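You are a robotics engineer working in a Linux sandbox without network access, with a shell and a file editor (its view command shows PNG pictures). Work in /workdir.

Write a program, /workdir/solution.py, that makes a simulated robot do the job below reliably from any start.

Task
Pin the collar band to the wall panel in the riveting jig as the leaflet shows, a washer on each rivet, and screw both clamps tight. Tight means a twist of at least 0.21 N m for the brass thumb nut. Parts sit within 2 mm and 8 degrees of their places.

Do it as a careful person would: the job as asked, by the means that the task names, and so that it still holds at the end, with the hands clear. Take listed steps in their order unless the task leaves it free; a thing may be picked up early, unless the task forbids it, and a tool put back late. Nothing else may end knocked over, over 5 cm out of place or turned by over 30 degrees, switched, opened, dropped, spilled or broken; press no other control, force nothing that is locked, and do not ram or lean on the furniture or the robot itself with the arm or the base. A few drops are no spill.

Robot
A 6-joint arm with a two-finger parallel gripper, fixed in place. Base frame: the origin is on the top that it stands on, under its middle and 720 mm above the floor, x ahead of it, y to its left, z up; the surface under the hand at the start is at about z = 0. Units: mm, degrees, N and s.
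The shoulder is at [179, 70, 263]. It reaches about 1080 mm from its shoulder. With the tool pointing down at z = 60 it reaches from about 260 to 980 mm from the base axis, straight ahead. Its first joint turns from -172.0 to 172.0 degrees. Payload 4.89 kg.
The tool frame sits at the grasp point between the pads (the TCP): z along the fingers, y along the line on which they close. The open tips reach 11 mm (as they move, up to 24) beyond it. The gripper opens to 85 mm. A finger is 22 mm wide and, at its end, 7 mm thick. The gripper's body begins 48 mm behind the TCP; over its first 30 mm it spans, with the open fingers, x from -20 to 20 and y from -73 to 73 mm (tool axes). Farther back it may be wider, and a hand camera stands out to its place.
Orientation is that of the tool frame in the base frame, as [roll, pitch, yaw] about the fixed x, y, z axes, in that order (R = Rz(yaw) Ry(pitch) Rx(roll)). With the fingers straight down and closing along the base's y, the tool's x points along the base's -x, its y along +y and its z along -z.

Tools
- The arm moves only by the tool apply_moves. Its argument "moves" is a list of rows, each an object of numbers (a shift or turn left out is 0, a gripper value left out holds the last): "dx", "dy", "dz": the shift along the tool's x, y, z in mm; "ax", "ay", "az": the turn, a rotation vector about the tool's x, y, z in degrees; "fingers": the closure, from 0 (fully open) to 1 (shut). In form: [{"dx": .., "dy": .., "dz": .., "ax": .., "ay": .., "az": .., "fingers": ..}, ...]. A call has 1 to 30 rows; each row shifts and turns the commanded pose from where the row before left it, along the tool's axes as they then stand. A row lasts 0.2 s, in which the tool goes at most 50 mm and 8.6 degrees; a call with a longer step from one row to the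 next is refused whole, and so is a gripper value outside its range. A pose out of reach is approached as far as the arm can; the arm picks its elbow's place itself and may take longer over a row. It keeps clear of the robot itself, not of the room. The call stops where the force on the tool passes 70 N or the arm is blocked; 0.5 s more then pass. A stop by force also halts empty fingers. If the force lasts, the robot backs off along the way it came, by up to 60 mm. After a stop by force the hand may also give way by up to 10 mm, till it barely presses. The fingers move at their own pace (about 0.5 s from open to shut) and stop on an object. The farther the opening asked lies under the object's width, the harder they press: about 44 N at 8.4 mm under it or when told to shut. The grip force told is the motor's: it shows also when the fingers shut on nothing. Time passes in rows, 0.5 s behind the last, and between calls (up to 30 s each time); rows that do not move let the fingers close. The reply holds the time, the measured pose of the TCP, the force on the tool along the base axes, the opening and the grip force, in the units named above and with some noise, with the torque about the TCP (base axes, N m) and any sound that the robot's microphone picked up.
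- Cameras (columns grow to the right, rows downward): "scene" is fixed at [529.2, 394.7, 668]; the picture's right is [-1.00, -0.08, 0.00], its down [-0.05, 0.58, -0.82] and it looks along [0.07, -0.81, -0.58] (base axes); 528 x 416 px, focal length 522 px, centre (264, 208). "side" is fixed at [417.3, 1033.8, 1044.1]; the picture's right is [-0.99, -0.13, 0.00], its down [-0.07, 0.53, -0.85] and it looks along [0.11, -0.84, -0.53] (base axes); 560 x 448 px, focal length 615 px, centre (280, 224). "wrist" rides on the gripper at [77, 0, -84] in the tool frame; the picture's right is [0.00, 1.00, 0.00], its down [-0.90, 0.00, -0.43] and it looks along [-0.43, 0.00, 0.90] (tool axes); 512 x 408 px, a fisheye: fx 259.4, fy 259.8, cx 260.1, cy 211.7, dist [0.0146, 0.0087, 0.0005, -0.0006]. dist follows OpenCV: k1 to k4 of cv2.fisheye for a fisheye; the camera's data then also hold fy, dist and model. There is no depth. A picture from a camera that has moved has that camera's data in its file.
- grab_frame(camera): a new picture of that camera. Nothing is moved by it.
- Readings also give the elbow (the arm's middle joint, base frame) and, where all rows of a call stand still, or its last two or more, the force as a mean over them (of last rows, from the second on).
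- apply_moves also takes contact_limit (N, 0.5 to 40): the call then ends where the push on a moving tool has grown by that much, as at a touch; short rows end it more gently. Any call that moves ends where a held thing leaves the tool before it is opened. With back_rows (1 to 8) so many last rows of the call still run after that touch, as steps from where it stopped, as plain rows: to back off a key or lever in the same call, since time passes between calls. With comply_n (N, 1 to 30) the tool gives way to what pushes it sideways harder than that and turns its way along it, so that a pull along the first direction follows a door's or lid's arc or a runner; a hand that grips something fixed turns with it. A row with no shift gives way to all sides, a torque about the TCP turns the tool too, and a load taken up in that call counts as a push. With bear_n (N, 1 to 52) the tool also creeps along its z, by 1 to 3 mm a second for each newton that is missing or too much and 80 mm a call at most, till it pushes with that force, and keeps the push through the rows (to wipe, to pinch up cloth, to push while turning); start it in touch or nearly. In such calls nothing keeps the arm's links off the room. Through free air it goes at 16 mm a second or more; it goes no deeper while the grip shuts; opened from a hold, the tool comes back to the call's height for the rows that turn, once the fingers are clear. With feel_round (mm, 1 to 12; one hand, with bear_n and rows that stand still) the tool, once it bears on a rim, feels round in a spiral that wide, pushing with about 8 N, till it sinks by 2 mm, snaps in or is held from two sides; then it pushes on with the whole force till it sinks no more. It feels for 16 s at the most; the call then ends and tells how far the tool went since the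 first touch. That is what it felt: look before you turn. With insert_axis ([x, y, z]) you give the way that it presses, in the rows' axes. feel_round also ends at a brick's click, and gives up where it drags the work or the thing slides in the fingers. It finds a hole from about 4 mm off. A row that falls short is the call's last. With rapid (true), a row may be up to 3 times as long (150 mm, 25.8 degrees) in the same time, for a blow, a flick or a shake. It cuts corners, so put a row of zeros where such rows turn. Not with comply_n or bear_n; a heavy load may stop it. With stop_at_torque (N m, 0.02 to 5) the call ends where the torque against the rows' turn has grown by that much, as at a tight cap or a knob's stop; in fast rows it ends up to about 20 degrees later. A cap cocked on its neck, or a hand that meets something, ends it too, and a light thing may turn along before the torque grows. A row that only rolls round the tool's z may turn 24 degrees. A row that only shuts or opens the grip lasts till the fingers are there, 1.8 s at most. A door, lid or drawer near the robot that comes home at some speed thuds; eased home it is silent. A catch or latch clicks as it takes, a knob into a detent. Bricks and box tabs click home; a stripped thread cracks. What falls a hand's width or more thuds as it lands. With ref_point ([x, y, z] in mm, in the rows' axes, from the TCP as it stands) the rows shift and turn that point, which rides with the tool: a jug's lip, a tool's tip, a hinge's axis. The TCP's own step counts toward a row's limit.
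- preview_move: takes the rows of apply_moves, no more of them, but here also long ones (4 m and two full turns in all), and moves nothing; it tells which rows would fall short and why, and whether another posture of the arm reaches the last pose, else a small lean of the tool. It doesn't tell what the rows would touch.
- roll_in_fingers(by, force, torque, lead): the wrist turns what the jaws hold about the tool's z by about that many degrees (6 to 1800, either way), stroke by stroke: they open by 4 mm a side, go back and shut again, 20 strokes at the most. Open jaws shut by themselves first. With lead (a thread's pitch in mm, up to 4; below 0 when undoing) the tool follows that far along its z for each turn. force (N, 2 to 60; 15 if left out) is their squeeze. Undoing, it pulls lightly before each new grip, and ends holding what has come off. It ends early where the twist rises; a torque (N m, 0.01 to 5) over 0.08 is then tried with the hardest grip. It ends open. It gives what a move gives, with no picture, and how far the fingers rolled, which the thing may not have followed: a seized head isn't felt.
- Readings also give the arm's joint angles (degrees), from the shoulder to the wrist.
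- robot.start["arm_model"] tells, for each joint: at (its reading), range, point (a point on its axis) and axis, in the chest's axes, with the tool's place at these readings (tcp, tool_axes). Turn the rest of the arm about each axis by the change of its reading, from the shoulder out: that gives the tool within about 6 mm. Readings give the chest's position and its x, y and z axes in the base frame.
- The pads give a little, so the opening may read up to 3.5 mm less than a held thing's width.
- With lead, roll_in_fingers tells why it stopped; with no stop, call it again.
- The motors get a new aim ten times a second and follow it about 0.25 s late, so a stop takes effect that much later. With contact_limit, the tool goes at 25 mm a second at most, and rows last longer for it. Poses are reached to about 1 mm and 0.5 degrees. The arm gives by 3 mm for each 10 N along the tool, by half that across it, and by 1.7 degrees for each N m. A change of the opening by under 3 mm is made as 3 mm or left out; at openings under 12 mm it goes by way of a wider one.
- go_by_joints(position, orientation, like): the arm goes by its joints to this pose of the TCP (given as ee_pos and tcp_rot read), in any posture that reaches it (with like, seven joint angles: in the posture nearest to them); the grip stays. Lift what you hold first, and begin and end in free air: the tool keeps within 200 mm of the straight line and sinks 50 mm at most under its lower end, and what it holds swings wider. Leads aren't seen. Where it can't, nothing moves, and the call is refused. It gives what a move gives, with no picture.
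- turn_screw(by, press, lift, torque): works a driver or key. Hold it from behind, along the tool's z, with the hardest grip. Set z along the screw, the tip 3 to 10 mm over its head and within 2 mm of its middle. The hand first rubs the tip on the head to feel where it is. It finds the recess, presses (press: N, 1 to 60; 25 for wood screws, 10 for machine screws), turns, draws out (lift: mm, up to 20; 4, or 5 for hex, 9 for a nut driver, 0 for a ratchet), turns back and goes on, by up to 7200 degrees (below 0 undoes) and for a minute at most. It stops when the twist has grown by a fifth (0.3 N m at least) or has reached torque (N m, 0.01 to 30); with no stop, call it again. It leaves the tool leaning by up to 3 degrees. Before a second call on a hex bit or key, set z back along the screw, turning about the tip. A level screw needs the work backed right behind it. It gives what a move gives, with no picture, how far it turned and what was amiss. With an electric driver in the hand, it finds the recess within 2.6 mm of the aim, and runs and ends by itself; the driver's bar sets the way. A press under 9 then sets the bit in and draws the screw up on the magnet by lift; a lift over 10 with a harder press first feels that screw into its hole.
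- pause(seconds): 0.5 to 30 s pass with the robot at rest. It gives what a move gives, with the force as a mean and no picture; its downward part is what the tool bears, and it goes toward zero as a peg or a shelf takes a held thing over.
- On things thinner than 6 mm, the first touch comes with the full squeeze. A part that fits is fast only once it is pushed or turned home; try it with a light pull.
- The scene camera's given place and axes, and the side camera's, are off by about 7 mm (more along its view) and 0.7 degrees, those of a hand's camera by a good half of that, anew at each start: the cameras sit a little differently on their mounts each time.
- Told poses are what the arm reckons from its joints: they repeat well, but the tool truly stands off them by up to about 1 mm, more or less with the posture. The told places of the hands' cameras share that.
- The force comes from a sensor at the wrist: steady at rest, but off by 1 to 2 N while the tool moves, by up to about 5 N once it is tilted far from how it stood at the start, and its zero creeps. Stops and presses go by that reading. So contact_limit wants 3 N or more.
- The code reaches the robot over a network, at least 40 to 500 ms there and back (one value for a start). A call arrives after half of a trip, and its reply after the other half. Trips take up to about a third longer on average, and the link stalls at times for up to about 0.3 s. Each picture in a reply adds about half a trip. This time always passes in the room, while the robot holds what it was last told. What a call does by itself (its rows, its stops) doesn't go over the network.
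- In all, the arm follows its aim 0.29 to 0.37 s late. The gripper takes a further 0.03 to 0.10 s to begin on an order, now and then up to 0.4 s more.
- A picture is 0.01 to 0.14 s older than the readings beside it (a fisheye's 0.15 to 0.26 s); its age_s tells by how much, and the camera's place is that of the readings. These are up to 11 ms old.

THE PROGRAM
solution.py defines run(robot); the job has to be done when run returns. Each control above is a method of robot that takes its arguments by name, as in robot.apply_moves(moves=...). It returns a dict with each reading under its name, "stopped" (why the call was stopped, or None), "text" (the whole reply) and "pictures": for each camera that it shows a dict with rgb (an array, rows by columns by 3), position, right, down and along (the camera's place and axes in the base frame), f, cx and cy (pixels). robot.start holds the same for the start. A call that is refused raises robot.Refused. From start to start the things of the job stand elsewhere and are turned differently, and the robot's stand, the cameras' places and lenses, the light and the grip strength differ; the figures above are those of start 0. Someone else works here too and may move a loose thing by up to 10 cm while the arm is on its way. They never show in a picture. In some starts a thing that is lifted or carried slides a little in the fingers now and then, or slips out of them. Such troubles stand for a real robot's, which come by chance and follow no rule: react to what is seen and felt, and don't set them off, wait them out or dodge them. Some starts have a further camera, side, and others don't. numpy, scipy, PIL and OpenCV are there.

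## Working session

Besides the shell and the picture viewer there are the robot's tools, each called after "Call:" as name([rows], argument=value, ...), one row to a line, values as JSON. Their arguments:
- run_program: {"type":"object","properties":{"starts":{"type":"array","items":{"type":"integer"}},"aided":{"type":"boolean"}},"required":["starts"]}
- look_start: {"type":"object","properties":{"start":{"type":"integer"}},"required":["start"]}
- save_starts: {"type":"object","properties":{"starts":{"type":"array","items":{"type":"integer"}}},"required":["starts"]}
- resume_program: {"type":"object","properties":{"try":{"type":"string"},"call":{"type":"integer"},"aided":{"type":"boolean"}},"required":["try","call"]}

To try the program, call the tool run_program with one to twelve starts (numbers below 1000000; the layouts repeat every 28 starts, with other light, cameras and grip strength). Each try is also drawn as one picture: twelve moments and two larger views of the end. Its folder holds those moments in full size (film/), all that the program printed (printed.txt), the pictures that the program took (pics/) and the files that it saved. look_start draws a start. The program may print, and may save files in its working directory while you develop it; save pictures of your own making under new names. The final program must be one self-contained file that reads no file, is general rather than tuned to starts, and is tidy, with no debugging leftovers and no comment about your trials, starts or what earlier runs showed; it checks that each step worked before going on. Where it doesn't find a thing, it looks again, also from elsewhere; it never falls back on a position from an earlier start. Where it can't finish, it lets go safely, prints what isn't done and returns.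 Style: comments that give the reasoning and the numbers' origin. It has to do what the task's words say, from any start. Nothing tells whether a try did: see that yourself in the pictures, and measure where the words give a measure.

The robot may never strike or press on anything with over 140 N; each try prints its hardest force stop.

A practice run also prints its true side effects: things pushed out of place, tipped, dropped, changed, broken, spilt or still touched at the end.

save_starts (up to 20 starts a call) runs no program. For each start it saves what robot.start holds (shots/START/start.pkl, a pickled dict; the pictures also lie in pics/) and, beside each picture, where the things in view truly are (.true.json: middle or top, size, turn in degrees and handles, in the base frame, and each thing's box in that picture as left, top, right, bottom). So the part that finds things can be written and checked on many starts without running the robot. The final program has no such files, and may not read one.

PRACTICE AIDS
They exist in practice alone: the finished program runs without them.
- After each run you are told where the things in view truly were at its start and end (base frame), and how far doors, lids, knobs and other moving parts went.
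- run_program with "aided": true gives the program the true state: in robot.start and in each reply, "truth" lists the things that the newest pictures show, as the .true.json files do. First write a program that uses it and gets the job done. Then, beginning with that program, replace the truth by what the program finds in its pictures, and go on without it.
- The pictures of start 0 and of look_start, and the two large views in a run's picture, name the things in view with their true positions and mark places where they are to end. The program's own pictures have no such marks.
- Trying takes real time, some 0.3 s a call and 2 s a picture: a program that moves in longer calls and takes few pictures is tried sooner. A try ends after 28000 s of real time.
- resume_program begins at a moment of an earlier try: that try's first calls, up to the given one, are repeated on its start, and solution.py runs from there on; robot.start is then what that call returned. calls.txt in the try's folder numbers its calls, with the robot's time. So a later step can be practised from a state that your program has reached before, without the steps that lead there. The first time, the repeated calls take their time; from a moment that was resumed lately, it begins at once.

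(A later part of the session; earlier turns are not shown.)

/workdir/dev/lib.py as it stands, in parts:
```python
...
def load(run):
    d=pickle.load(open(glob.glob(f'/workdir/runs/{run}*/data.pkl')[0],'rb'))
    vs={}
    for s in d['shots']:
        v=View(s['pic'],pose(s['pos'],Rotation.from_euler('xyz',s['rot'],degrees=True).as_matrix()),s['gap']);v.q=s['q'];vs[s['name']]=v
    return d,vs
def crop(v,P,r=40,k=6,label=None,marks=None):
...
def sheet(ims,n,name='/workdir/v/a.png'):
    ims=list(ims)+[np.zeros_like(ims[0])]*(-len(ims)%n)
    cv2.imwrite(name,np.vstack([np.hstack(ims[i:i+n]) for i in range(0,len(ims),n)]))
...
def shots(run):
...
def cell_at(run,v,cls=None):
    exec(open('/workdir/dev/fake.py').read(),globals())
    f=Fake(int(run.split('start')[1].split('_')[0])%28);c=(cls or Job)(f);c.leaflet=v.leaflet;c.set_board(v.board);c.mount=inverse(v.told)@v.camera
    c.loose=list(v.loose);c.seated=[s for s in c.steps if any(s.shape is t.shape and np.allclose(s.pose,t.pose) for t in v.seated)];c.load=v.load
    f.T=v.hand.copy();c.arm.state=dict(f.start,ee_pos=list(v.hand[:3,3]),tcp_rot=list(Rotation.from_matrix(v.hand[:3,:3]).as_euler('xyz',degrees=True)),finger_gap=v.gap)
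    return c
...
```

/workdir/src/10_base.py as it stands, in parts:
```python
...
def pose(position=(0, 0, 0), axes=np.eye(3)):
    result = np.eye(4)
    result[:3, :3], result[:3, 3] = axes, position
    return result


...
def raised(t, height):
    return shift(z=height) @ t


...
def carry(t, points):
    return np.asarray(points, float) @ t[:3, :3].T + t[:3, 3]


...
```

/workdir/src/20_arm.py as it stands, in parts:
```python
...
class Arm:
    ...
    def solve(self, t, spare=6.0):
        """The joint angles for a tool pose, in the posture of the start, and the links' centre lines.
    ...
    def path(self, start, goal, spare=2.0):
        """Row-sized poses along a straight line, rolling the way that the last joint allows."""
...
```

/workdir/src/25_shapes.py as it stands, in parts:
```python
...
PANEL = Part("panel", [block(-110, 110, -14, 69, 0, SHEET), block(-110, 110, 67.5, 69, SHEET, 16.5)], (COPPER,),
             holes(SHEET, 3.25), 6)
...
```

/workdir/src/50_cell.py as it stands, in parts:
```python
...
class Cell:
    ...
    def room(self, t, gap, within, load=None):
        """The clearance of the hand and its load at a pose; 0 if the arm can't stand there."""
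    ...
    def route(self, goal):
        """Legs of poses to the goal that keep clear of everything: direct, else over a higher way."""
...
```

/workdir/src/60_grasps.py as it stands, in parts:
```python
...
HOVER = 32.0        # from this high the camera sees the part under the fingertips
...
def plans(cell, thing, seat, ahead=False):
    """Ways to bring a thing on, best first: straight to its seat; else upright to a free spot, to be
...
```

Call:
run_program(starts=[85,93,100,102,103,107,108,109,110,111,88,98], aided=true)

```text
start 85: the program ran to its end; ended at 1077 s after 692 calls; force stops 0; side effects: none; picture: runs/020_start85/film.png
truly, at the start (base frame, mm): toothed wall panel middle [753.0, -743.0, 28.0], turned 135.0 degrees; lipped collar band middle [829.0, -667.0, 27.0], turned 135.0 degrees; flat-head rivet middle [521.0, -214.0, 23.0], turned -149.0 degrees; copper washer middle [470.0, -315.0, 25.0], turned 135.0 degrees; flat-head rivet middle [260.0, -269.0, 23.0], turned -178.0 degrees; copper washer middle [438.0, -282.0, 25.0], turned 135.0 degrees; flat-head rivet middle [547.0, -532.0, 23.0], turned -56.0 degrees; copper washer middle [405.0, -250.0, 25.0], turned 135.0 degrees; flat-head rivet middle [472.0, -206.0, 23.0], turned -16.0 degrees; copper washer middle [373.0, -217.0, 25.0], turned 135.0 degrees; flat-head rivet middle [329.0, -292.0, 23.0], turned 72.0 degrees; copper washer middle [340.0, -185.0, 25.0], turned 135.0 degrees; strap clamp middle [420.0, -482.0, 18.0], turned 27.0 degrees; strap clamp middle [308.0, -209.0, 22.0], turned 145.0 degrees; brass thumb nut middle [485.0, -270.0, 20.0], turned 2.0 degrees; brass thumb nut middle [646.0, -359.0, 20.0], turned 63.0 degrees
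truly, at the end (base frame, mm): toothed wall panel middle [599.0, -475.0, 38.0], turned 135.0 degrees; lipped collar band middle [622.0, -454.0, 38.0], turned 135.0 degrees; flat-head rivet middle [591.0, -428.0, 38.0], turned -147.0 degrees; copper washer middle [619.0, -456.0, 33.0], turned 114.0 degrees; flat-head rivet middle [675.0, -513.0, 38.0], turned 166.0 degrees; copper washer middle [647.0, -485.0, 33.0], turned 88.0 degrees; flat-head rivet middle [647.0, -485.0, 38.0], turned -55.0 degrees; copper washer middle [591.0, -427.0, 33.0], turned 92.0 degrees; flat-head rivet middle [619.0, -456.0, 38.0], turned -11.0 degrees; copper washer middle [675.0, -513.0, 33.0], turned 80.0 degrees; flat-head rivet middle [563.0, -399.0, 38.0], turned 71.0 degrees; copper washer middle [562.0, -399.0, 33.0], turned 126.0 degrees; strap clamp middle [707.0, -543.0, 37.0], turned -45.0 degrees; strap clamp middle [532.0, -368.0, 37.0], turned 135.0 degrees; brass thumb nut middle [706.0, -543.0, 51.0], turned -17.0 degrees; brass thumb nut middle [532.0, -369.0, 51.0], turned 39.0 degrees
seated 16 sim 1077 real 3118 pics 100 troubles 1

start 93: the program ran to its end; ended at 1059 s after 629 calls; force stops 0; side effects: none; picture: runs/020_start93/film.png
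truly, at the start (base frame, mm): toothed wall panel middle [393.0, -142.0, 28.0], turned -90.0 degrees; lipped collar band middle [286.0, -142.0, 27.0], turned -90.0 degrees; flat-head rivet middle [438.0, -801.0, 23.0], turned -28.0 degrees; copper washer middle [290.0, -645.0, 25.0], turned -90.0 degrees; flat-head rivet middle [419.0, -570.0, 23.0], turned 149.0 degrees; copper washer middle [290.0, -691.0, 25.0], turned -90.0 degrees; flat-head rivet middle [337.0, -706.0, 23.0], turned -174.0 degrees; copper washer middle [290.0, -737.0, 25.0], turned -90.0 degrees; flat-head rivet middle [248.0, -638.0, 23.0], turned 48.0 degrees; copper washer middle [290.0, -783.0, 25.0], turned -90.0 degrees; flat-head rivet middle [197.0, -667.0, 23.0], turned 19.0 degrees; copper washer middle [290.0, -829.0, 25.0], turned -90.0 degrees; strap clamp middle [400.0, -632.0, 18.0], turned -142.0 degrees; strap clamp middle [443.0, -867.0, 14.0], turned -75.0 degrees; brass thumb nut middle [193.0, -404.0, 20.0], turned 120.0 degrees; brass thumb nut middle [425.0, -313.0, 20.0], turned -127.0 degrees
truly, at the end (base frame, mm): toothed wall panel middle [312.0, -440.0, 38.0], turned -90.0 degrees; lipped collar band middle [280.0, -440.0, 38.0], turned -90.0 degrees; flat-head rivet middle [285.0, -480.0, 38.0], turned -22.0 degrees; copper washer middle [284.0, -360.0, 33.0], turned -157.0 degrees; flat-head rivet middle [285.0, -400.0, 38.0], turned 148.0 degrees; copper washer middle [285.0, -400.0, 33.0], turned -71.0 degrees; flat-head rivet middle [285.0, -520.0, 38.0], turned -175.0 degrees; copper washer middle [285.0, -520.0, 33.0], turned -69.0 degrees; flat-head rivet middle [285.0, -440.0, 38.0], turned 46.0 degrees; copper washer middle [284.0, -440.0, 33.0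], turned -71.0 degrees; flat-head rivet middle [285.0, -360.0, 38.0], turned 28.0 degrees; copper washer middle [285.0, -480.0, 33.0], turned -80.0 degrees; strap clamp middle [285.0, -316.0, 37.0], turned 90.0 degrees; strap clamp middle [285.0, -563.0, 37.0], turned -90.0 degrees; brass thumb nut middle [285.0, -563.0, 51.0], turned 99.0 degrees; brass thumb nut middle [285.0, -317.0, 51.0], turned -157.0 degrees
seated 16 sim 1059 real 3076 pics 95 troubles 0

start 100: the program ran to its end; ended at 1171 s after 733 calls; force stops 0; side effects: none; picture: runs/020_start100/film.png
truly, at the start (base frame, mm): toothed wall panel middle [393.0, -142.0, 28.0], turned -90.0 degrees; lipped collar band middle [286.0, -142.0, 27.0], turned -90.0 degrees; flat-head rivet middle [196.0, -393.0, 23.0], turned 87.0 degrees; copper washer middle [290.0, -645.0, 25.0], turned -90.0 degrees; flat-head rivet middle [204.0, -769.0, 23.0], turned -21.0 degrees; copper washer middle [290.0, -691.0, 25.0], turned -90.0 degrees; flat-head rivet middle [266.0, -867.0, 11.0], turned 146.0 degrees; copper washer middle [290.0, -737.0, 25.0], turned -90.0 degrees; flat-head rivet middle [405.0, -632.0, 23.0], turned -155.0 degrees; copper washer middle [290.0, -783.0, 25.0], turned -90.0 degrees; flat-head rivet middle [430.0, -731.0, 23.0], turned 42.0 degrees; copper washer middle [290.0, -829.0, 25.0], turned -90.0 degrees; strap clamp middle [463.0, -677.0, 18.0], turned 47.0 degrees; strap clamp middle [397.0, -820.0, 18.0], turned -22.0 degrees; brass thumb nut middle [234.0, -179.0, 20.0], turned -176.0 degrees; brass thumb nut middle [427.0, -579.0, 20.0], turned 163.0 degrees
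truly, at the end (base frame, mm): toothed wall panel middle [313.0, -440.0, 38.0], turned -90.0 degrees; lipped collar band middle [282.0, -440.0, 38.0], turned -90.0 degrees; flat-head rivet middle [285.0, -520.0, 38.0], turned 87.0 degrees; copper washer middle [285.0, -360.0, 33.0], turned -156.0 degrees; flat-head rivet middle [285.0, -480.0, 38.0], turned -16.0 degrees; copper washer middle [285.0, -480.0, 33.0], turned -67.0 degrees; flat-head rivet middle [285.0, -440.0, 38.0], turned 153.0 degrees; copper washer middle [285.0, -520.0, 33.0], turned -68.0 degrees; flat-head rivet middle [286.0, -360.0, 38.0], turned -164.0 degrees; copper washer middle [286.0, -440.0, 33.0], turned -70.0 degrees; flat-head rivet middle [285.0, -400.0, 38.0], turned 47.0 degrees; copper washer middle [285.0, -400.0, 33.0], turned -67.0 degrees; strap clamp middle [286.0, -564.0, 37.0], turned -90.0 degrees; strap clamp middle [285.0, -317.0, 37.0], turned 90.0 degrees; brass thumb nut middle [285.0, -563.0, 51.0], turned 146.0 degrees; brass thumb nut middle [285.0, -317.0, 51.0], turned 141.0 degrees
seated 16 sim 1170 real 3263 pics 105 troubles 1

start 102: the program ran to its end; ended at 1273 s after 697 calls; force stops 0; side effects: none; picture: runs/020_start102/film.png
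truly, at the start (base frame, mm): toothed wall panel middle [754.0, -743.0, 28.0], turned 135.0 degrees; lipped collar band middle [829.0, -667.0, 27.0], turned 135.0 degrees; flat-head rivet middle [325.0, -438.0, 11.0], turned 47.0 degrees; copper washer middle [470.0, -314.0, 25.0], turned 135.0 degrees; flat-head rivet middle [306.0, -387.0, 23.0], turned -155.0 degrees; copper washer middle [438.0, -282.0, 25.0], turned 135.0 degrees; flat-head rivet middle [632.0, -355.0, 23.0], turned 90.0 degrees; copper washer middle [405.0, -249.0, 25.0], turned 135.0 degrees; flat-head rivet middle [422.0, -215.0, 23.0], turned 138.0 degrees; copper washer middle [373.0, -217.0, 25.0], turned 135.0 degrees; flat-head rivet middle [270.0, -316.0, 23.0], turned 52.0 degrees; copper washer middle [340.0, -184.0, 25.0], turned 135.0 degrees; strap clamp middle [341.0, -348.0, 18.0], turned 64.0 degrees; strap clamp middle [223.0, -292.0, 18.0], turned -129.0 degrees; brass thumb nut middle [516.0, -613.0, 20.0], turned -42.0 degrees; brass thumb nut middle [557.0, -280.0, 20.0], turned -111.0 degrees
truly, at the end (base frame, mm): toothed wall panel middle [599.0, -475.0, 38.0], turned 135.0 degrees; lipped collar band middle [622.0, -454.0, 38.0], turned 135.0 degrees; flat-head rivet middle [591.0, -428.0, 38.0], turned 40.0 degrees; copper washer middle [563.0, -399.0, 33.0], turned 126.0 degrees; flat-head rivet middle [563.0, -399.0, 38.0], turned -151.0 degrees; copper washer middle [619.0, -456.0, 33.0], turned 108.0 degrees; flat-head rivet middle [647.0, -484.0, 38.0], turned 95.0 degrees; copper washer middle [648.0, -485.0, 33.0], turned 116.0 degrees; flat-head rivet middle [675.0, -513.0, 38.0], turned 140.0 degrees; copper washer middle [675.0, -513.0, 33.0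], turned 82.0 degrees; flat-head rivet middle [619.0, -456.0, 38.0], turned 58.0 degrees; copper washer middle [591.0, -428.0, 33.0], turned 107.0 degrees; strap clamp middle [532.0, -368.0, 37.0], turned 135.0 degrees; strap clamp middle [707.0, -544.0, 37.0], turned -45.0 degrees; brass thumb nut middle [532.0, -369.0, 51.0], turned -71.0 degrees; brass thumb nut middle [706.0, -543.0, 51.0], turned -139.0 degrees
seated 16 sim 1272 real 3369 pics 98 troubles 1

start 103: the program ran to its end; ended at 1198 s after 678 calls; force stops 0; side effects: none; picture: runs/020_start103/film.png
truly, at the start (base frame, mm): toothed wall panel middle [1058.0, -293.0, 28.0], turned -180.0 degrees; lipped collar band middle [1058.0, -186.0, 27.0], turned -180.0 degrees; flat-head rivet middle [404.0, -87.0, 23.0], turned 135.0 degrees; copper washer middle [555.0, -190.0, 25.0], turned -180.0 degrees; flat-head rivet middle [725.0, -123.0, 23.0], turned -97.0 degrees; copper washer middle [509.0, -190.0, 25.0], turned -180.0 degrees; flat-head rivet middle [417.0, -320.0, 23.0], turned 123.0 degrees; copper washer middle [463.0, -190.0, 25.0], turned -180.0 degrees; flat-head rivet middle [543.0, -143.0, 23.0], turned 94.0 degrees; copper washer middle [417.0, -190.0, 25.0], turned -180.0 degrees; flat-head rivet middle [525.0, -223.0, 23.0], turned 93.0 degrees; copper washer middle [371.0, -190.0, 25.0], turned -180.0 degrees; strap clamp middle [577.0, -326.0, 18.0], turned 172.0 degrees; strap clamp middle [560.0, -98.0, 18.0], turned -11.0 degrees; brass thumb nut middle [849.0, -357.0, 20.0], turned 4.0 degrees; brass thumb nut middle [869.0, -305.0, 20.0], turned 27.0 degrees
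truly, at the end (base frame, mm): toothed wall panel middle [759.0, -212.0, 38.0], turned 180.0 degrees; lipped collar band middle [759.0, -180.0, 38.0], turned 180.0 degrees; flat-head rivet middle [679.0, -184.0, 38.0], turned 141.0 degrees; copper washer middle [799.0, -184.0, 33.0], turned -160.0 degrees; flat-head rivet middle [839.0, -184.0, 38.0], turned -90.0 degrees; copper washer middle [759.0, -185.0, 33.0], turned -158.0 degrees; flat-head rivet middle [720.0, -184.0, 38.0], turned 123.0 degrees; copper washer middle [720.0, -184.0, 33.0], turned -137.0 degrees; flat-head rivet middle [799.0, -185.0, 38.0], turned 101.0 degrees; copper washer middle [840.0, -184.0, 33.0], turned -157.0 degrees; flat-head rivet middle [760.0, -184.0, 38.0], turned 96.0 degrees; copper washer middle [680.0, -185.0, 33.0], turned -127.0 degrees; strap clamp middle [884.0, -185.0, 37.0], turned 0.0 degrees; strap clamp middle [636.0, -185.0, 37.0], turned -180.0 degrees; brass thumb nut middle [883.0, -185.0, 51.0], turned -8.0 degrees; brass thumb nut middle [637.0, -184.0, 51.0], turned 11.0 degrees
seated 16 sim 1197 real 3180 pics 94 troubles 0

start 107: the program ran to its end; ended at 1227 s after 774 calls; force stops 0; side effects: none; picture: runs/020_start107/film.png
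truly, at the start (base frame, mm): toothed wall panel middle [1058.0, -293.0, 28.0], turned 180.0 degrees; lipped collar band middle [1058.0, -186.0, 27.0], turned 180.0 degrees; flat-head rivet middle [394.0, -86.0, 23.0], turned -151.0 degrees; copper washer middle [555.0, -190.0, 25.0], turned -180.0 degrees; flat-head rivet middle [446.0, -233.0, 17.0], turned -70.0 degrees; copper washer middle [509.0, -190.0, 25.0], turned -180.0 degrees; flat-head rivet middle [368.0, -358.0, 23.0], turned -14.0 degrees; copper washer middle [463.0, -190.0, 25.0], turned -180.0 degrees; flat-head rivet middle [419.0, -349.0, 23.0], turned -136.0 degrees; copper washer middle [417.0, -190.0, 25.0], turned -180.0 degrees; flat-head rivet middle [383.0, -145.0, 23.0], turned -93.0 degrees; copper washer middle [371.0, -190.0, 25.0], turned -180.0 degrees; strap clamp middle [563.0, -361.0, 18.0], turned 61.0 degrees; strap clamp middle [637.0, -355.0, 18.0], turned -49.0 degrees; brass thumb nut middle [889.0, -306.0, 20.0], turned -119.0 degrees; brass thumb nut middle [536.0, -91.0, 20.0], turned 156.0 degrees
truly, at the end (base frame, mm): toothed wall panel middle [760.0, -211.0, 38.0], turned 180.0 degrees; lipped collar band middle [760.0, -180.0, 38.0], turned 180.0 degrees; flat-head rivet middle [760.0, -184.0, 38.0], turned -140.0 degrees; copper washer middle [840.0, -184.0, 33.0], turned -126.0 degrees; flat-head rivet middle [680.0, -184.0, 38.0], turned 144.0 degrees; copper washer middle [760.0, -184.0, 33.0], turned 149.0 degrees; flat-head rivet middle [720.0, -184.0, 38.0], turned -18.0 degrees; copper washer middle [680.0, -184.0, 33.0], turned 161.0 degrees; flat-head rivet middle [840.0, -184.0, 38.0], turned -132.0 degrees; copper washer middle [800.0, -184.0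, 33.0], turned 157.0 degrees; flat-head rivet middle [800.0, -184.0, 38.0], turned -89.0 degrees; copper washer middle [720.0, -184.0, 33.0], turned 155.0 degrees; strap clamp middle [637.0, -184.0, 37.0], turned 180.0 degrees; strap clamp middle [885.0, -184.0, 37.0], turned 0.0 degrees; brass thumb nut middle [883.0, -185.0, 51.0], turned -149.0 degrees; brass thumb nut middle [637.0, -185.0, 51.0], turned 134.0 degrees
seated 16 sim 1227 real 3438 pics 109 troubles 1

start 108: the program ran to its end; ended at 1355 s after 1089 calls; force stops 0; side effects: none; picture: runs/020_start108/film.png
truly, at the start (base frame, mm): toothed wall panel middle [393.0, -142.0, 28.0], turned -90.0 degrees; lipped collar band middle [286.0, -142.0, 27.0], turned -90.0 degrees; flat-head rivet middle [196.0, -437.0, 23.0], turned 127.0 degrees; copper washer middle [290.0, -645.0, 25.0], turned -90.0 degrees; flat-head rivet middle [332.0, -797.0, 23.0], turned 105.0 degrees; copper washer middle [290.0, -691.0, 25.0], turned -90.0 degrees; flat-head rivet middle [404.0, -603.0, 23.0], turned -107.0 degrees; copper washer middle [290.0, -737.0, 25.0], turned -90.0 degrees; flat-head rivet middle [413.0, -560.0, 23.0], turned -97.0 degrees; copper washer middle [290.0, -783.0, 25.0], turned -90.0 degrees; flat-head rivet middle [207.0, -703.0, 23.0], turned 173.0 degrees; copper washer middle [290.0, -829.0, 25.0], turned -90.0 degrees; strap clamp middle [398.0, -733.0, 18.0], turned 91.0 degrees; strap clamp middle [405.0, -641.0, 18.0], turned 5.0 degrees; brass thumb nut middle [195.0, -254.0, 20.0], turned 4.0 degrees; brass thumb nut middle [439.0, -454.0, 20.0], turned 5.0 degrees
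truly, at the end (base frame, mm): toothed wall panel middle [312.0, -440.0, 38.0], turned -90.0 degrees; lipped collar band middle [281.0, -441.0, 38.0], turned -90.0 degrees; flat-head rivet middle [285.0, -520.0, 38.0], turned 129.0 degrees; copper washer middle [285.0, -520.0, 33.0], turned -93.0 degrees; flat-head rivet middle [285.0, -400.0, 38.0], turned 115.0 degrees; copper washer middle [285.0, -481.0, 33.0], turned -68.0 degrees; flat-head rivet middle [285.0, -480.0, 38.0], turned -113.0 degrees; copper washer middle [285.0, -400.0, 33.0], turned -70.0 degrees; flat-head rivet middle [285.0, -360.0, 38.0], turned -96.0 degrees; copper washer middle [285.0, -360.0, 33.0], turned -112.0 degrees; flat-head rivet middle [285.0, -440.0, 38.0], turned 178.0 degrees; copper washer middle [285.0, -440.0, 33.0], turned -67.0 degrees; strap clamp middle [284.0, -564.0, 37.0], turned -90.0 degrees; strap clamp middle [284.0, -316.0, 37.0], turned 90.0 degrees; brass thumb nut middle [94.0, -381.0, 8.0], turned -34.0 degrees; brass thumb nut middle [285.0, -317.0, 51.0], turned -24.0 degrees
Stopped: 14 tries did not bring a nut to its place
Not in place: nut
seated 15 sim 1355 real 3122 pics 149 troubles 0

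start 109: the program ran to its end; ended at 1519 s after 1196 calls; force stops 0; side effects: none; picture: runs/020_start109/film.png
truly, at the start (base frame, mm): toothed wall panel middle [753.0, -743.0, 28.0], turned 135.0 degrees; lipped collar band middle [829.0, -667.0, 27.0], turned 135.0 degrees; flat-head rivet middle [581.0, -321.0, 23.0], turned 141.0 degrees; copper washer middle [470.0, -315.0, 25.0], turned 135.0 degrees; flat-head rivet middle [228.0, -303.0, 23.0], turned 138.0 degrees; copper washer middle [438.0, -282.0, 25.0], turned 135.0 degrees; flat-head rivet middle [455.0, -467.0, 23.0], turned -36.0 degrees; copper washer middle [405.0, -250.0, 25.0], turned 135.0 degrees; flat-head rivet middle [433.0, -491.0, 23.0], turned 68.0 degrees; copper washer middle [373.0, -217.0, 25.0], turned 135.0 degrees; flat-head rivet middle [408.0, -520.0, 11.0], turned 170.0 degrees; copper washer middle [340.0, -185.0, 25.0], turned 135.0 degrees; strap clamp middle [353.0, -413.0, 18.0], turned -157.0 degrees; strap clamp middle [301.0, -312.0, 21.0], turned 173.0 degrees; brass thumb nut middle [598.0, -600.0, 20.0], turned -123.0 degrees; brass thumb nut middle [639.0, -654.0, 20.0], turned 105.0 degrees
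truly, at the end (base frame, mm): toothed wall panel middle [599.0, -475.0, 38.0], turned 135.0 degrees; lipped collar band middle [622.0, -453.0, 38.0], turned 135.0 degrees; flat-head rivet middle [618.0, -456.0, 38.0], turned 133.0 degrees; copper washer middle [619.0, -456.0, 33.0], turned -165.0 degrees; flat-head rivet middle [562.0, -399.0, 38.0], turned 129.0 degrees; copper washer middle [590.0, -428.0, 33.0], turned 172.0 degrees; flat-head rivet middle [675.0, -512.0, 38.0], turned -31.0 degrees; copper washer middle [647.0, -484.0, 33.0], turned 180.0 degrees; flat-head rivet middle [647.0, -484.0, 38.0], turned 63.0 degrees; copper washer middle [562.0, -399.0, 33.0], turned 64.0 degrees; flat-head rivet middle [590.0, -427.0, 38.0], turned 161.0 degrees; copper washer middle [675.0, -512.0, 33.0], turned 83.0 degrees; strap clamp middle [706.0, -543.0, 37.0], turned -45.0 degrees; strap clamp middle [530.0, -368.0, 37.0], turned 135.0 degrees; brass thumb nut middle [532.0, -369.0, 51.0], turned -144.0 degrees; brass thumb nut middle [706.0, -543.0, 51.0], turned 85.0 degrees
seated 16 sim 1519 real 4081 pics 222 troubles 13

start 110: the program ran to its end; ended at 1299 s after 670 calls; force stops 0; side effects: none; picture: runs/020_start110/film.png
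truly, at the start (base frame, mm): toothed wall panel middle [753.0, -743.0, 28.0], turned 135.0 degrees; lipped collar band middle [829.0, -667.0, 27.0], turned 135.0 degrees; flat-head rivet middle [555.0, -545.0, 23.0], turned -153.0 degrees; copper washer middle [470.0, -315.0, 25.0], turned 135.0 degrees; flat-head rivet middle [399.0, -132.0, 23.0], turned -159.0 degrees; copper washer middle [438.0, -282.0, 25.0], turned 135.0 degrees; flat-head rivet middle [436.0, -516.0, 23.0], turned -16.0 degrees; copper washer middle [405.0, -250.0, 25.0], turned 135.0 degrees; flat-head rivet middle [300.0, -170.0, 11.0], turned 171.0 degrees; copper washer middle [373.0, -217.0, 25.0], turned 135.0 degrees; flat-head rivet middle [269.0, -378.0, 11.0], turned 57.0 degrees; copper washer middle [340.0, -185.0, 25.0], turned 135.0 degrees; strap clamp middle [636.0, -363.0, 18.0], turned 103.0 degrees; strap clamp middle [479.0, -254.0, 18.0], turned 54.0 degrees; brass thumb nut middle [308.0, -346.0, 20.0], turned 54.0 degrees; brass thumb nut middle [552.0, -626.0, 20.0], turned 113.0 degrees
truly, at the end (base frame, mm): toothed wall panel middle [600.0, -475.0, 38.0], turned 135.0 degrees; lipped collar band middle [622.0, -453.0, 38.0], turned 135.0 degrees; flat-head rivet middle [676.0, -512.0, 38.0], turned -149.0 degrees; copper washer middle [647.0, -484.0, 33.0], turned 129.0 degrees; flat-head rivet middle [563.0, -399.0, 38.0], turned -165.0 degrees; copper washer middle [591.0, -427.0, 33.0], turned 126.0 degrees; flat-head rivet middle [619.0, -456.0, 38.0], turned -20.0 degrees; copper washer middle [563.0, -399.0, 33.0], turned 107.0 degrees; flat-head rivet middle [648.0, -484.0, 38.0], turned 172.0 degrees; copper washer middle [676.0, -512.0, 33.0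], turned 85.0 degrees; flat-head rivet middle [591.0, -427.0, 38.0], turned 64.0 degrees; copper washer middle [619.0, -456.0, 33.0], turned 106.0 degrees; strap clamp middle [706.0, -544.0, 37.0], turned -45.0 degrees; strap clamp middle [532.0, -368.0, 37.0], turned 135.0 degrees; brass thumb nut middle [532.0, -369.0, 51.0], turned 29.0 degrees; brass thumb nut middle [706.0, -543.0, 51.0], turned 91.0 degrees
seated 16 sim 1298 real 3199 pics 98 troubles 1

start 111: the program ran to its end; ended at 1524 s after 1048 calls; force stops 0; side effects: none; picture: runs/020_start111/film.png
truly, at the start (base frame, mm): toothed wall panel middle [754.0, -743.0, 28.0], turned 135.0 degrees; lipped collar band middle [829.0, -667.0, 27.0], turned 135.0 degrees; flat-head rivet middle [364.0, -157.0, 23.0], turned 45.0 degrees; copper washer middle [470.0, -314.0, 25.0], turned 135.0 degrees; flat-head rivet middle [685.0, -416.0, 23.0], turned -122.0 degrees; copper washer middle [438.0, -282.0, 25.0], turned 135.0 degrees; flat-head rivet middle [632.0, -341.0, 23.0], turned 135.0 degrees; copper washer middle [405.0, -249.0, 25.0], turned 135.0 degrees; flat-head rivet middle [359.0, -398.0, 23.0], turned 69.0 degrees; copper washer middle [373.0, -217.0, 25.0], turned 135.0 degrees; flat-head rivet middle [221.0, -301.0, 23.0], turned -163.0 degrees; copper washer middle [340.0, -184.0, 25.0], turned 135.0 degrees; strap clamp middle [454.0, -142.0, 18.0], turned -177.0 degrees; strap clamp middle [353.0, -333.0, 18.0], turned -58.0 degrees; brass thumb nut middle [508.0, -623.0, 10.0], turned -155.0 degrees; brass thumb nut middle [643.0, -657.0, 20.0], turned -142.0 degrees
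truly, at the end (base frame, mm): toothed wall panel middle [600.0, -475.0, 38.0], turned 135.0 degrees; lipped collar band middle [623.0, -453.0, 38.0], turned 135.0 degrees; strap clamp middle [706.0, -543.0, 37.0], turned -45.0 degrees; strap clamp middle [531.0, -368.0, 37.0], turned 135.0 degrees; brass thumb nut middle [456.0, -648.0, 8.0], turned -107.0 degrees; brass thumb nut middle [706.0, -543.0, 51.0], turned -170.0 degrees; seam kit board middle [594.0, -481.0, 14.0], turned 135.0 degrees; riveting jig middle [607.0, -468.0, 34.0], turned 135.0 degrees; seam leaflet middle [598.0, -873.0, 133.0], turned 135.0 degrees
Stopped: 14 tries did not bring a nut to its place
Not in place: nut
seated 15 sim 1524 real 3357 pics 138 troubles 1

start 88: the program ran to its end; ended at 1222 s after 762 calls; force stops 0; side effects: none; picture: runs/020_start88/film.png
truly, at the start (base frame, mm): toothed wall panel middle [1058.0, -193.0, 28.0], turned 180.0 degrees; lipped collar band middle [1058.0, -86.0, 27.0], turned 180.0 degrees; flat-head rivet middle [468.0, -250.0, 23.0], turned 180.0 degrees; copper washer middle [555.0, -90.0, 25.0], turned 180.0 degrees; flat-head rivet middle [595.0, -202.0, 23.0], turned -151.0 degrees; copper washer middle [509.0, -90.0, 25.0], turned 180.0 degrees; flat-head rivet middle [514.0, -177.0, 23.0], turned 84.0 degrees; copper washer middle [463.0, -90.0, 25.0], turned 180.0 degrees; flat-head rivet middle [638.0, 18.0, 23.0], turned -79.0 degrees; copper washer middle [417.0, -90.0, 25.0], turned 180.0 degrees; flat-head rivet middle [323.0, -78.0, 5.0], turned -80.0 degrees; copper washer middle [371.0, -90.0, 25.0], turned 180.0 degrees; strap clamp middle [666.0, -286.0, 6.0], turned -5.0 degrees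; strap clamp middle [455.0, 8.0, 18.0], turned 9.0 degrees; brass thumb nut middle [689.0, 1.0, 20.0], turned -94.0 degrees; brass thumb nut middle [955.0, -5.0, 20.0], turned -52.0 degrees
truly, at the end (base frame, mm): toothed wall panel middle [759.0, -113.0, 38.0], turned 180.0 degrees; lipped collar band middle [760.0, -81.0, 38.0], turned -180.0 degrees; flat-head rivet middle [720.0, -85.0, 38.0], turned -175.0 degrees; copper washer middle [680.0, -85.0, 33.0], turned -169.0 degrees; flat-head rivet middle [840.0, -85.0, 38.0], turned -156.0 degrees; copper washer middle [720.0, -85.0, 33.0], turned -157.0 degrees; flat-head rivet middle [760.0, -85.0, 38.0], turned 79.0 degrees; copper washer middle [760.0, -85.0, 33.0], turned -127.0 degrees; flat-head rivet middle [800.0, -85.0, 38.0], turned -82.0 degrees; copper washer middle [800.0, -85.0, 33.0], turned -134.0 degrees; flat-head rivet middle [680.0, -85.0, 38.0], turned 109.0 degrees; copper washer middle [840.0, -85.0, 33.0], turned -169.0 degrees; strap clamp middle [636.0, -84.0, 37.0], turned -180.0 degrees; strap clamp middle [884.0, -85.0, 37.0], turned 0.0 degrees; brass thumb nut middle [637.0, -85.0, 51.0], turned -118.0 degrees; brass thumb nut middle [883.0, -85.0, 51.0], turned -74.0 degrees
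seated 16 sim 1222 real 3200 pics 105 troubles 0

start 98: the program ran to its end; ended at 1312 s after 803 calls; force stops 0; side effects: none; picture: runs/020_start98/film.png
truly, at the start (base frame, mm): toothed wall panel middle [683.0, -813.0, 28.0], turned 135.0 degrees; lipped collar band middle [758.0, -738.0, 27.0], turned 135.0 degrees; flat-head rivet middle [318.0, -208.0, 23.0], turned 87.0 degrees; copper washer middle [400.0, -385.0, 25.0], turned 135.0 degrees; flat-head rivet middle [266.0, -354.0, 17.0], turned -109.0 degrees; copper washer middle [367.0, -353.0, 25.0], turned 135.0 degrees; flat-head rivet middle [386.0, -301.0, 23.0], turned -132.0 degrees; copper washer middle [335.0, -320.0, 25.0], turned 135.0 degrees; flat-head rivet middle [139.0, -392.0, 11.0], turned 127.0 degrees; copper washer middle [302.0, -288.0, 25.0], turned 135.0 degrees; flat-head rivet middle [465.0, -308.0, 23.0], turned -49.0 degrees; copper washer middle [270.0, -255.0, 25.0], turned 135.0 degrees; strap clamp middle [297.0, -533.0, 18.0], turned -54.0 degrees; strap clamp middle [263.0, -465.0, 18.0], turned -72.0 degrees; brass thumb nut middle [717.0, -576.0, 20.0], turned 117.0 degrees; brass thumb nut middle [362.0, -548.0, 20.0], turned -39.0 degrees
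truly, at the end (base frame, mm): toothed wall panel middle [529.0, -545.0, 38.0], turned 135.0 degrees; lipped collar band middle [551.0, -523.0, 38.0], turned 135.0 degrees; flat-head rivet middle [520.0, -497.0, 38.0], turned -93.0 degrees; copper washer middle [520.0, -497.0, 33.0], turned 135.0 degrees; flat-head rivet middle [492.0, -469.0, 38.0], turned 134.0 degrees; copper washer middle [548.0, -526.0, 33.0], turned 158.0 degrees; flat-head rivet middle [605.0, -583.0, 38.0], turned -132.0 degrees; copper washer middle [577.0, -554.0, 33.0], turned 157.0 degrees; flat-head rivet middle [548.0, -526.0, 38.0], turned 125.0 degrees; copper washer middle [605.0, -583.0, 33.0], turned 145.0 degrees; flat-head rivet middle [576.0, -554.0, 38.0], turned -54.0 degrees; copper washer middle [492.0, -469.0, 33.0], turned 157.0 degrees; strap clamp middle [636.0, -615.0, 37.0], turned -45.0 degrees; strap clamp middle [461.0, -438.0, 37.0], turned 135.0 degrees; brass thumb nut middle [462.0, -439.0, 51.0], turned 94.0 degrees; brass thumb nut middle [635.0, -613.0, 51.0], turned -34.0 degrees
seated 16 sim 1312 real 3583 pics 116 troubles 2
```

```bash
cd /workdir; grep -H TROUBLE runs/020*/log.txt | sed 's/runs.020_start//; s/.log.txt//' | cut -c1-130; for n in 108 111; do echo == $n; grep -E "==|set down|shut" runs/020_start$n/log.txt | sed -n '/== nut/,$p' | cut -c1-110 | head -16; done; grep -h tighten runs/020*/log.txt | sed -E 's/.*tighten ([0-9.]* [0-9.]*) (None|stopped in row [0-9]+).*/\1 \2/; s/stopped in row//' | tr '\n' '|'
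```

```text
100:  294 c186 p42 TROUBLE a move was stopped in row 5: the held thing left the tool [-298.  107.   28.]
102:  331 c182 p41 TROUBLE there is no free way for the hand [-298.  108.   28.]
107:  754 c511 p95 TROUBLE a move was stopped in row 5: the held thing left the tool [224. -94.  19.]
109:  267 c195 p42 TROUBLE there is no free way for the hand [-298.  107.   28.]
109:  439 c302 p61 TROUBLE the washer is not where it was seen [-230.  155.   21.]
109:  529 c361 p80 TROUBLE the washer is not where it was seen [251.   5.  25.]
109:  541 c369 p84 TROUBLE the washer is not where it was seen [205.   5.  25.]
109:  554 c379 p88 TROUBLE the washer is not where it was seen [251.   5.  25.]
109:  754 c515 p138 TROUBLE no loose washer is to be seen [250.   5.  25.]
109:  778 c527 p144 TROUBLE the washer is not where it was seen [343.   5.  25.]
109:  790 c535 p148 TROUBLE the washer is not where it was seen [343.   5.  25.]
109:  806 c545 p152 TROUBLE the washer is not where it was seen [343.   5.  25.]
109:  899 c607 p182 TROUBLE no loose washer is to be seen [343.   5.  25.]
109:  918 c615 p186 TROUBLE the washer is not where it was seen [343.   5.  25.]
109:  934 c625 p190 TROUBLE the washer is not where it was seen [343.   5.  25.]
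109: 1305 c762 p214 TROUBLE the nut is not where it was seen [-87. 116.  20.]
110:  346 c174 p41 TROUBLE there is no free way for the hand [-298.  108.   28.]
111:  309 c197 p42 TROUBLE there is no free way for the hand [-298.  107.   28.]
85:  147 c96 p24 TROUBLE the rivet is not where it was seen [321.  89.  22.]
98:  200 c124 p30 TROUBLE a move was stopped in row 14: the held thing left the tool [389. -62.  22.]
98:  430 c251 p57 TROUBLE the nut is not where it was seen [-9. 67. 45.]
== 108
  669 c501 p99 == nut [-187.6  -90.    19.5] 0 (1493, 0.98, 0.64, True, 2) False 0 15
  687 c515 p100 shut 27.9 41.6 [0.7, -0.7, -0.8]
  698 c519 p100 set down 0.2 True
  708 c525 p102 == nut [ 12.2 154.1  19.5] 0 (1535, 0.99, 0.69, True, 2) True 0 0
  723 c539 p103 shut 27.3 41.4 [0.7, 0.0, -0.7]
  899 c562 p106 == nut [ -60.4 -190.5    7.5] 0 (1443, 0.94, 0.66, True, 2) False 0 15
  916 c576 p107 shut 27.3 41.6 [0.6, 0.0, 0.2]
  926 c580 p107 set down 0.4 True
  933 c586 p109 == nut [ -60.3 -189.8    7.5] 0 (1521, 0.99, 0.71, True, 2) False 4 15
  944 c593 p110 shut 27.9 41.8 [0.8, -0.3, -0.8]
  953 c597 p110 set down 0.1 True
  964 c605 p113 == nut [ -60.3 -189.8    7.5] 0 (2230, 0.99, 0.67, True, 3) False 5 15
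  981 c619 p114 shut 27.6 42.1 [0.6, 0.7, -0.3]
  990 c623 p114 set down 0.1 True
  998 c629 p116 == nut [ -61.2 -189.1    7.5] 0 (1549, 0.99, 0.71, True, 2) False 0 25
 1015 c643 p117 shut 27.9 41.3 [1.5, 0.4, -0.4]
== 111
  776 c475 p92 == nut [-159.   125.    19.5] 0 (1522, 0.99, 0.72, True, 2) True 0 0
  794 c489 p93 shut 27.2 21.1 [-0.6, -0.8, 1.2]
 1022 c529 p97 == nut [-39.8 196.   10.6] 30 (2244, 0.99, 0.86, False, 3) False 5 15
 1039 c539 p98 shut 28.0 21.6 [-1.3, -1.8, 1.7]
 1050 c543 p98 set down 0.2 True
 1059 c549 p100 == nut [-19.9 250.3   7.5] 0 (1046, 0.69, 0.74, True, 2) False 0 35
 1079 c563 p101 shut 28.0 22.0 [-1.1, 0.1, 1.9]
 1088 c567 p101 set down 0.0 True
 1102 c575 p104 == nut [-19.9 250.1   7.5] 0 (1732, 0.79, 0.67, True, 3) False 0 42
 1120 c586 p105 shut 28.0 22.4 [-1.1, -0.7, 2.1]
 1129 c590 p105 set down 0.2 False
 1137 c596 p107 == nut [-20.  250.4   7.5] 0 (1055, 0.71, 0.79, True, 2) False 4 35
 1157 c610 p108 shut 27.5 21.7 [-0.7, -0.4, 1.8]
 1166 c614 p108 set down -0.0 True
 1174 c620 p110 == nut [-20.2 250.1   7.5] 0 (1073, 0.72, 0.72, True, 2) False 4 35
 1188 c627 p111 shut 27.2 21.5 [-1.3, -0.2, 2.7]
0.32 25.9 None|0.28 25.7  3|0.32 25.2  10|0.32 35.5  11|0.32 34.4  24|0.32 25.2  22|0.32 27.0  9|0.32 20.1 None|0.28 19.9  26|0.32 19.7 None|0.28 20.1  17|0.32 41.6  12|0.32 25.6  10|0.32 25.1  12|0.32 33.5  15|0.32 34.1  17|0.32 22.1 None|0.28 21.9 None|0.24 21.7  9|0.32 43.8  7|0.32 43.5  8|0.32 37.0  15|0.32 36.8  8|0.32 38.9  20|0.32 39.1  9|0.32 21.4 None|0.28 22.1  19|0.32 22.3 None|0.28 22.0 None|0.24 21.9  14|
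```

```bash
cd /workdir && grep -B4 -A4 "no free way" runs/020_start102/log.txt | cut -c1-130; grep -E "==|TROUB|survey" runs/020_start109/log.txt | sed -n '9,40p' | cut -c1-110; cat > tmp.py <<'E'
exec(open('dev/lib.py').read())
V=shots('020_start109');ims=[]
for i,x in ((79,251),(80,251),(83,205),(84,205),(143,343),(144,343),(147,343),(148,343)):
    v=V[i];ims.append(crop(v,carry(v.board,(x,4.5,25)),45,3,str(i)))
sheet(ims,4)
E
python3 tmp.py
```

```text
  311 c177 p39 sits rivet 0.2 0.68
  311 c177 p39 anchor [-0.11 -0.03  0.05] [0.98 0.67]
  311 c177 p39 sits rivet 0.5 0.71
  325 c181 p41 == panel [-298.1  107.9   28.2] 0 (34894, 0.88, 0.9, True, 2) True 10.0 42
  331 c182 p41 TROUBLE there is no free way for the hand [-298.  108.   28.]
  354 c191 p45 == panel [-297.9  108.    28.2] 0 (30845, 0.91, 0.84, True, 2) True 20.0 35
  371 c195 p46 confirm [ 0.3 -0.1  0. ] 0.87 0.84
  385 c205 p46 down None [ 0.4  0.2 -0.2]
  386 c206 p46 shut 1.1 29.7 [-0.1, 0.8, 0.7]
  351 c240 p51 == band [-297.7    0.8   27. ] 0 (13373, 0.91, 0.86, True, 2) True 5.0 -30
  400 c274 p56 == washer [388.8   4.8  24.8] 0 (332, 0.97, 0.8, True, 2) True 0 0
  439 c302 p61 TROUBLE the washer is not where it was seen [-230.  155.   21.]
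  447 c308 p63 survey 0
  492 c333 p75 == washer [297.2   4.9  24.8] 0 (144, 0.53, 0.81, True, 2) True 0 0
  529 c361 p80 TROUBLE the washer is not where it was seen [251.   5.  25.]
  541 c369 p84 TROUBLE the washer is not where it was seen [205.   5.  25.]
  554 c379 p88 TROUBLE the washer is not where it was seen [251.   5.  25.]
  562 c385 p90 survey 0
  601 c409 p102 == washer [205.    4.9  24.8] 0 (175, 0.58, 0.88, True, 2) True 0 15
  643 c440 p107 == washer [251.1   4.8  24.8] 0 (144, 0.5, 0.93, True, 2) True 0 25
  671 c459 p110 survey 0
  697 c479 p120 survey 1
  722 c495 p128 survey 2
  754 c515 p138 TROUBLE no loose washer is to be seen [250.   5.  25.]
  778 c527 p144 TROUBLE the washer is not where it was seen [343.   5.  25.]
  790 c535 p148 TROUBLE the washer is not where it was seen [343.   5.  25.]
  806 c545 p152 TROUBLE the washer is not where it was seen [343.   5.  25.]
  814 c551 p154 survey 0
  844 c571 p164 survey 1
  869 c587 p172 survey 2
  899 c607 p182 TROUBLE no loose washer is to be seen [343.   5.  25.]
  918 c615 p186 TROUBLE the washer is not where it was seen [343.   5.  25.]
  934 c625 p190 TROUBLE the washer is not where it was seen [343.   5.  25.]
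  949 c635 p194 == washer [343.    4.7  24.8] 0 (265, 0.77, 0.96, True, 2) True 0 0
  986 c661 p199 == clamp [217.7 157.2  17.9] 3 (2566, 0.94, 0.82, True, 2) True 0 -15
 1048 c691 p205 == clamp [326.1 123.2  20.7] 18 (3879, 0.96, 0.81, False, 3) True 0 8
 1111 c723 p210 == nut [-153.6  126.    19.5] 0 (1517, 0.99, 0.66, True, 2) True 0 0
 1305 c762 p214 TROUBLE the nut is not where it was seen [-87. 116.  20.]
 1317 c770 p218 == nut [-86.7 116.   19.5] 0 (1488, 0.99, 0.72, True, 2) True 4 0
```

View /workdir/v/a.png

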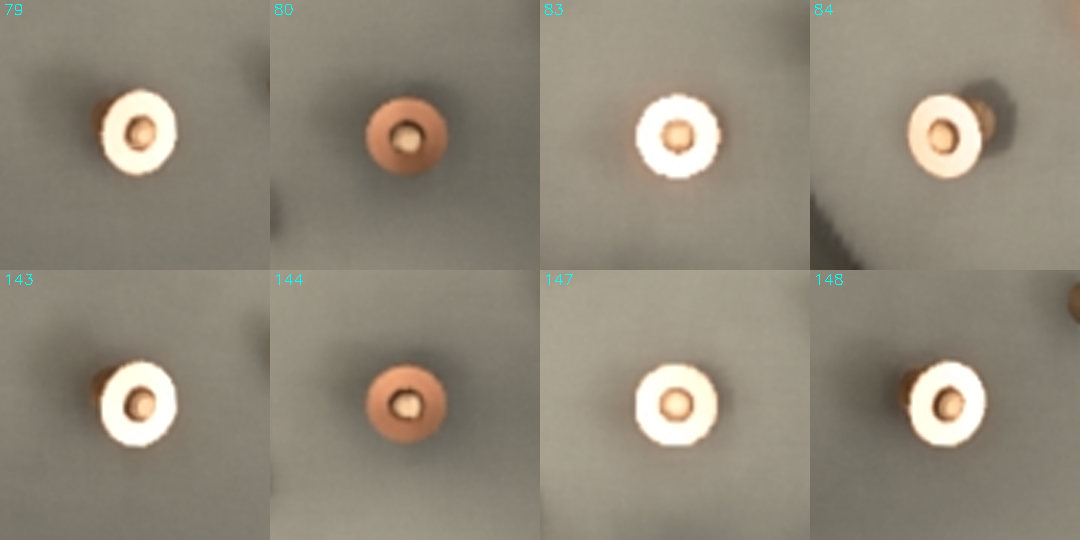

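```bash
cd /workdir && cat > tmp.py <<'E'
exec(open('dev/lib.py').read())
for r in sorted(glob.glob('runs/020*')+glob.glob('runs/016*')):
    S=pickle.load(open(r+'/shots.pkl','rb'))
    a=np.array([s['pic']['rgb'][60:260,130:390] for s in S[:100]])
    s=a.reshape(-1,3).astype(int);top=s[s.sum(1)>=np.percentile(s.sum(1),99.97)]
    print(r[-3:],np.median(top,0).astype(int),np.median(s[::50],0).astype(int),np.percentile(np.median(a.reshape(len(a),-1,3)[:,::20,1],1),100).astype(int),end=' | ')
E
python3 tmp.py
```

```text
t58 [255 255 255] [124 130 114] 187 | t59 [251 246 242] [ 97 102  93] 162 | t60 [255 255 255] [115 123 110] 172 | t61 [255 255 255] [130 134 116] 212 | t67 [255 255 255] [141 151 135] 217 | t68 [255 255 255] [113 114 102] 180 | t69 [255 255 255] [114 119 107] 208 | t70 [241 254 255] [ 96 112 109] 152 | t71 [255 255 255] [128 131 122] 192 | t73 [255 255 255] [132 139 126] 200 | t76 [255 255 255] [124 128 111] 176 | t78 [255 255 255] [117 119 105] 165 | 100 [255 255 255] [117 120 110] 214 | 102 [255 255 255] [114 120 108] 201 | 103 [255 255 255] [119 111  93] 165 | 107 [255 255 255] [120 125 111] 162 | 108 [255 255 255] [125 126 114] 183 | 109 [255 255 255] [147 138 120] 168 | 110 [255 255 255] [126 134 128] 192 | 111 [246 244 238] [92 92 79] 163 | t85 [255 255 253] [104 106  93] 149 | t88 [255 255 255] [ 98 106  93] 148 | t93 [255 255 255] [121 130 122] 201 | t98 [255 255 255] [ 96 104  98] 146 | 
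```

```bash
cd /workdir && cat > tmp2.py <<'E'
exec(open('dev/lib.py').read())
run='020_start102';V=shots(run);v=V[41];c=cell_at(run,v)
th=[t for t in V[42].loose if t.shape is PANEL][0];c.loose=[t for t in c.loose if t.shape is not PANEL]+[th]
p=next(plans(c,th,c.steps[5].pose));print(np.round(p.hand[:3,3]),p.pinch.cost)
c.arm.state=dict(c.arm.state,finger_gap=11);g=raised(p.hand,HOVER)
print(c.route(g) is not None,c.room(g,11,14),c.room(c.arm.pose,11,14),np.round(c.arm.pose[:3,3]),np.round(c.arm.solve(c.arm.pose)[0]),np.round(c.arm.solve(g)[0]))
for h in (85,105,130,200):
    high=[raised(t,max(h-t[2,3],0)) for t in (c.arm.pose,g)];st=[c.arm.pose,*high,g]
    legs=[c.arm.path(a,b) for a,b in zip(st,st[1:]) if not np.allclose(a,b)];print(h,[l and [round(c.room(t,11,14)) for t in l] for l in legs])
E
python3 tmp2.py; sed -n '180,186p' runs/020_start102/calls.txt; grep -n -c preview runs/020_start102/calls.txt; grep -n -B3 -A8 " 33[01]\.[0-9] s" runs/020_start102/calls.txt | head -24
```

```text
[ 705. -750.   49.] 10.0
False 14 14 [ 712. -730.  142.] [-60.  77.  16. 107.  76. 137.] [-59.  72.  49. 162.  80. 169.]
85 [[0, 0, 0, 0, 14, 14, 14, 14], [14]]
105 [[14, 0, 0, 0, 14, 14, 14, 14], [14]]
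130 [[14, 0, 0, 0, 14, 14, 14, 14], [14, 14]]
200 [None, [14, 14, 14, 14, 14, 14, 14, 14], [14, 14, 14]]
180 244.0 s preview_move
181 247.3 s apply_moves
182 247.6 s grab_frame
183 248.9 s apply_moves
184 250.1 s apply_moves
185 251.2 s apply_moves
186 252.3 s apply_moves
136
241-241 321.0 s preview_move
242-242 325.2 s apply_moves
243-243 325.4 s grab_frame
244:244 331.3 s apply_moves
245:245 331.8 s preview_move
246-246 332.1 s preview_move
247-247 334.0 s apply_moves
248-248 334.3 s grab_frame
249-249 334.9 s preview_move
250-250 335.4 s preview_move
251-251 342.4 s apply_moves
252-252 345.9 s apply_moves
253-253 346.2 s grab_frame
```

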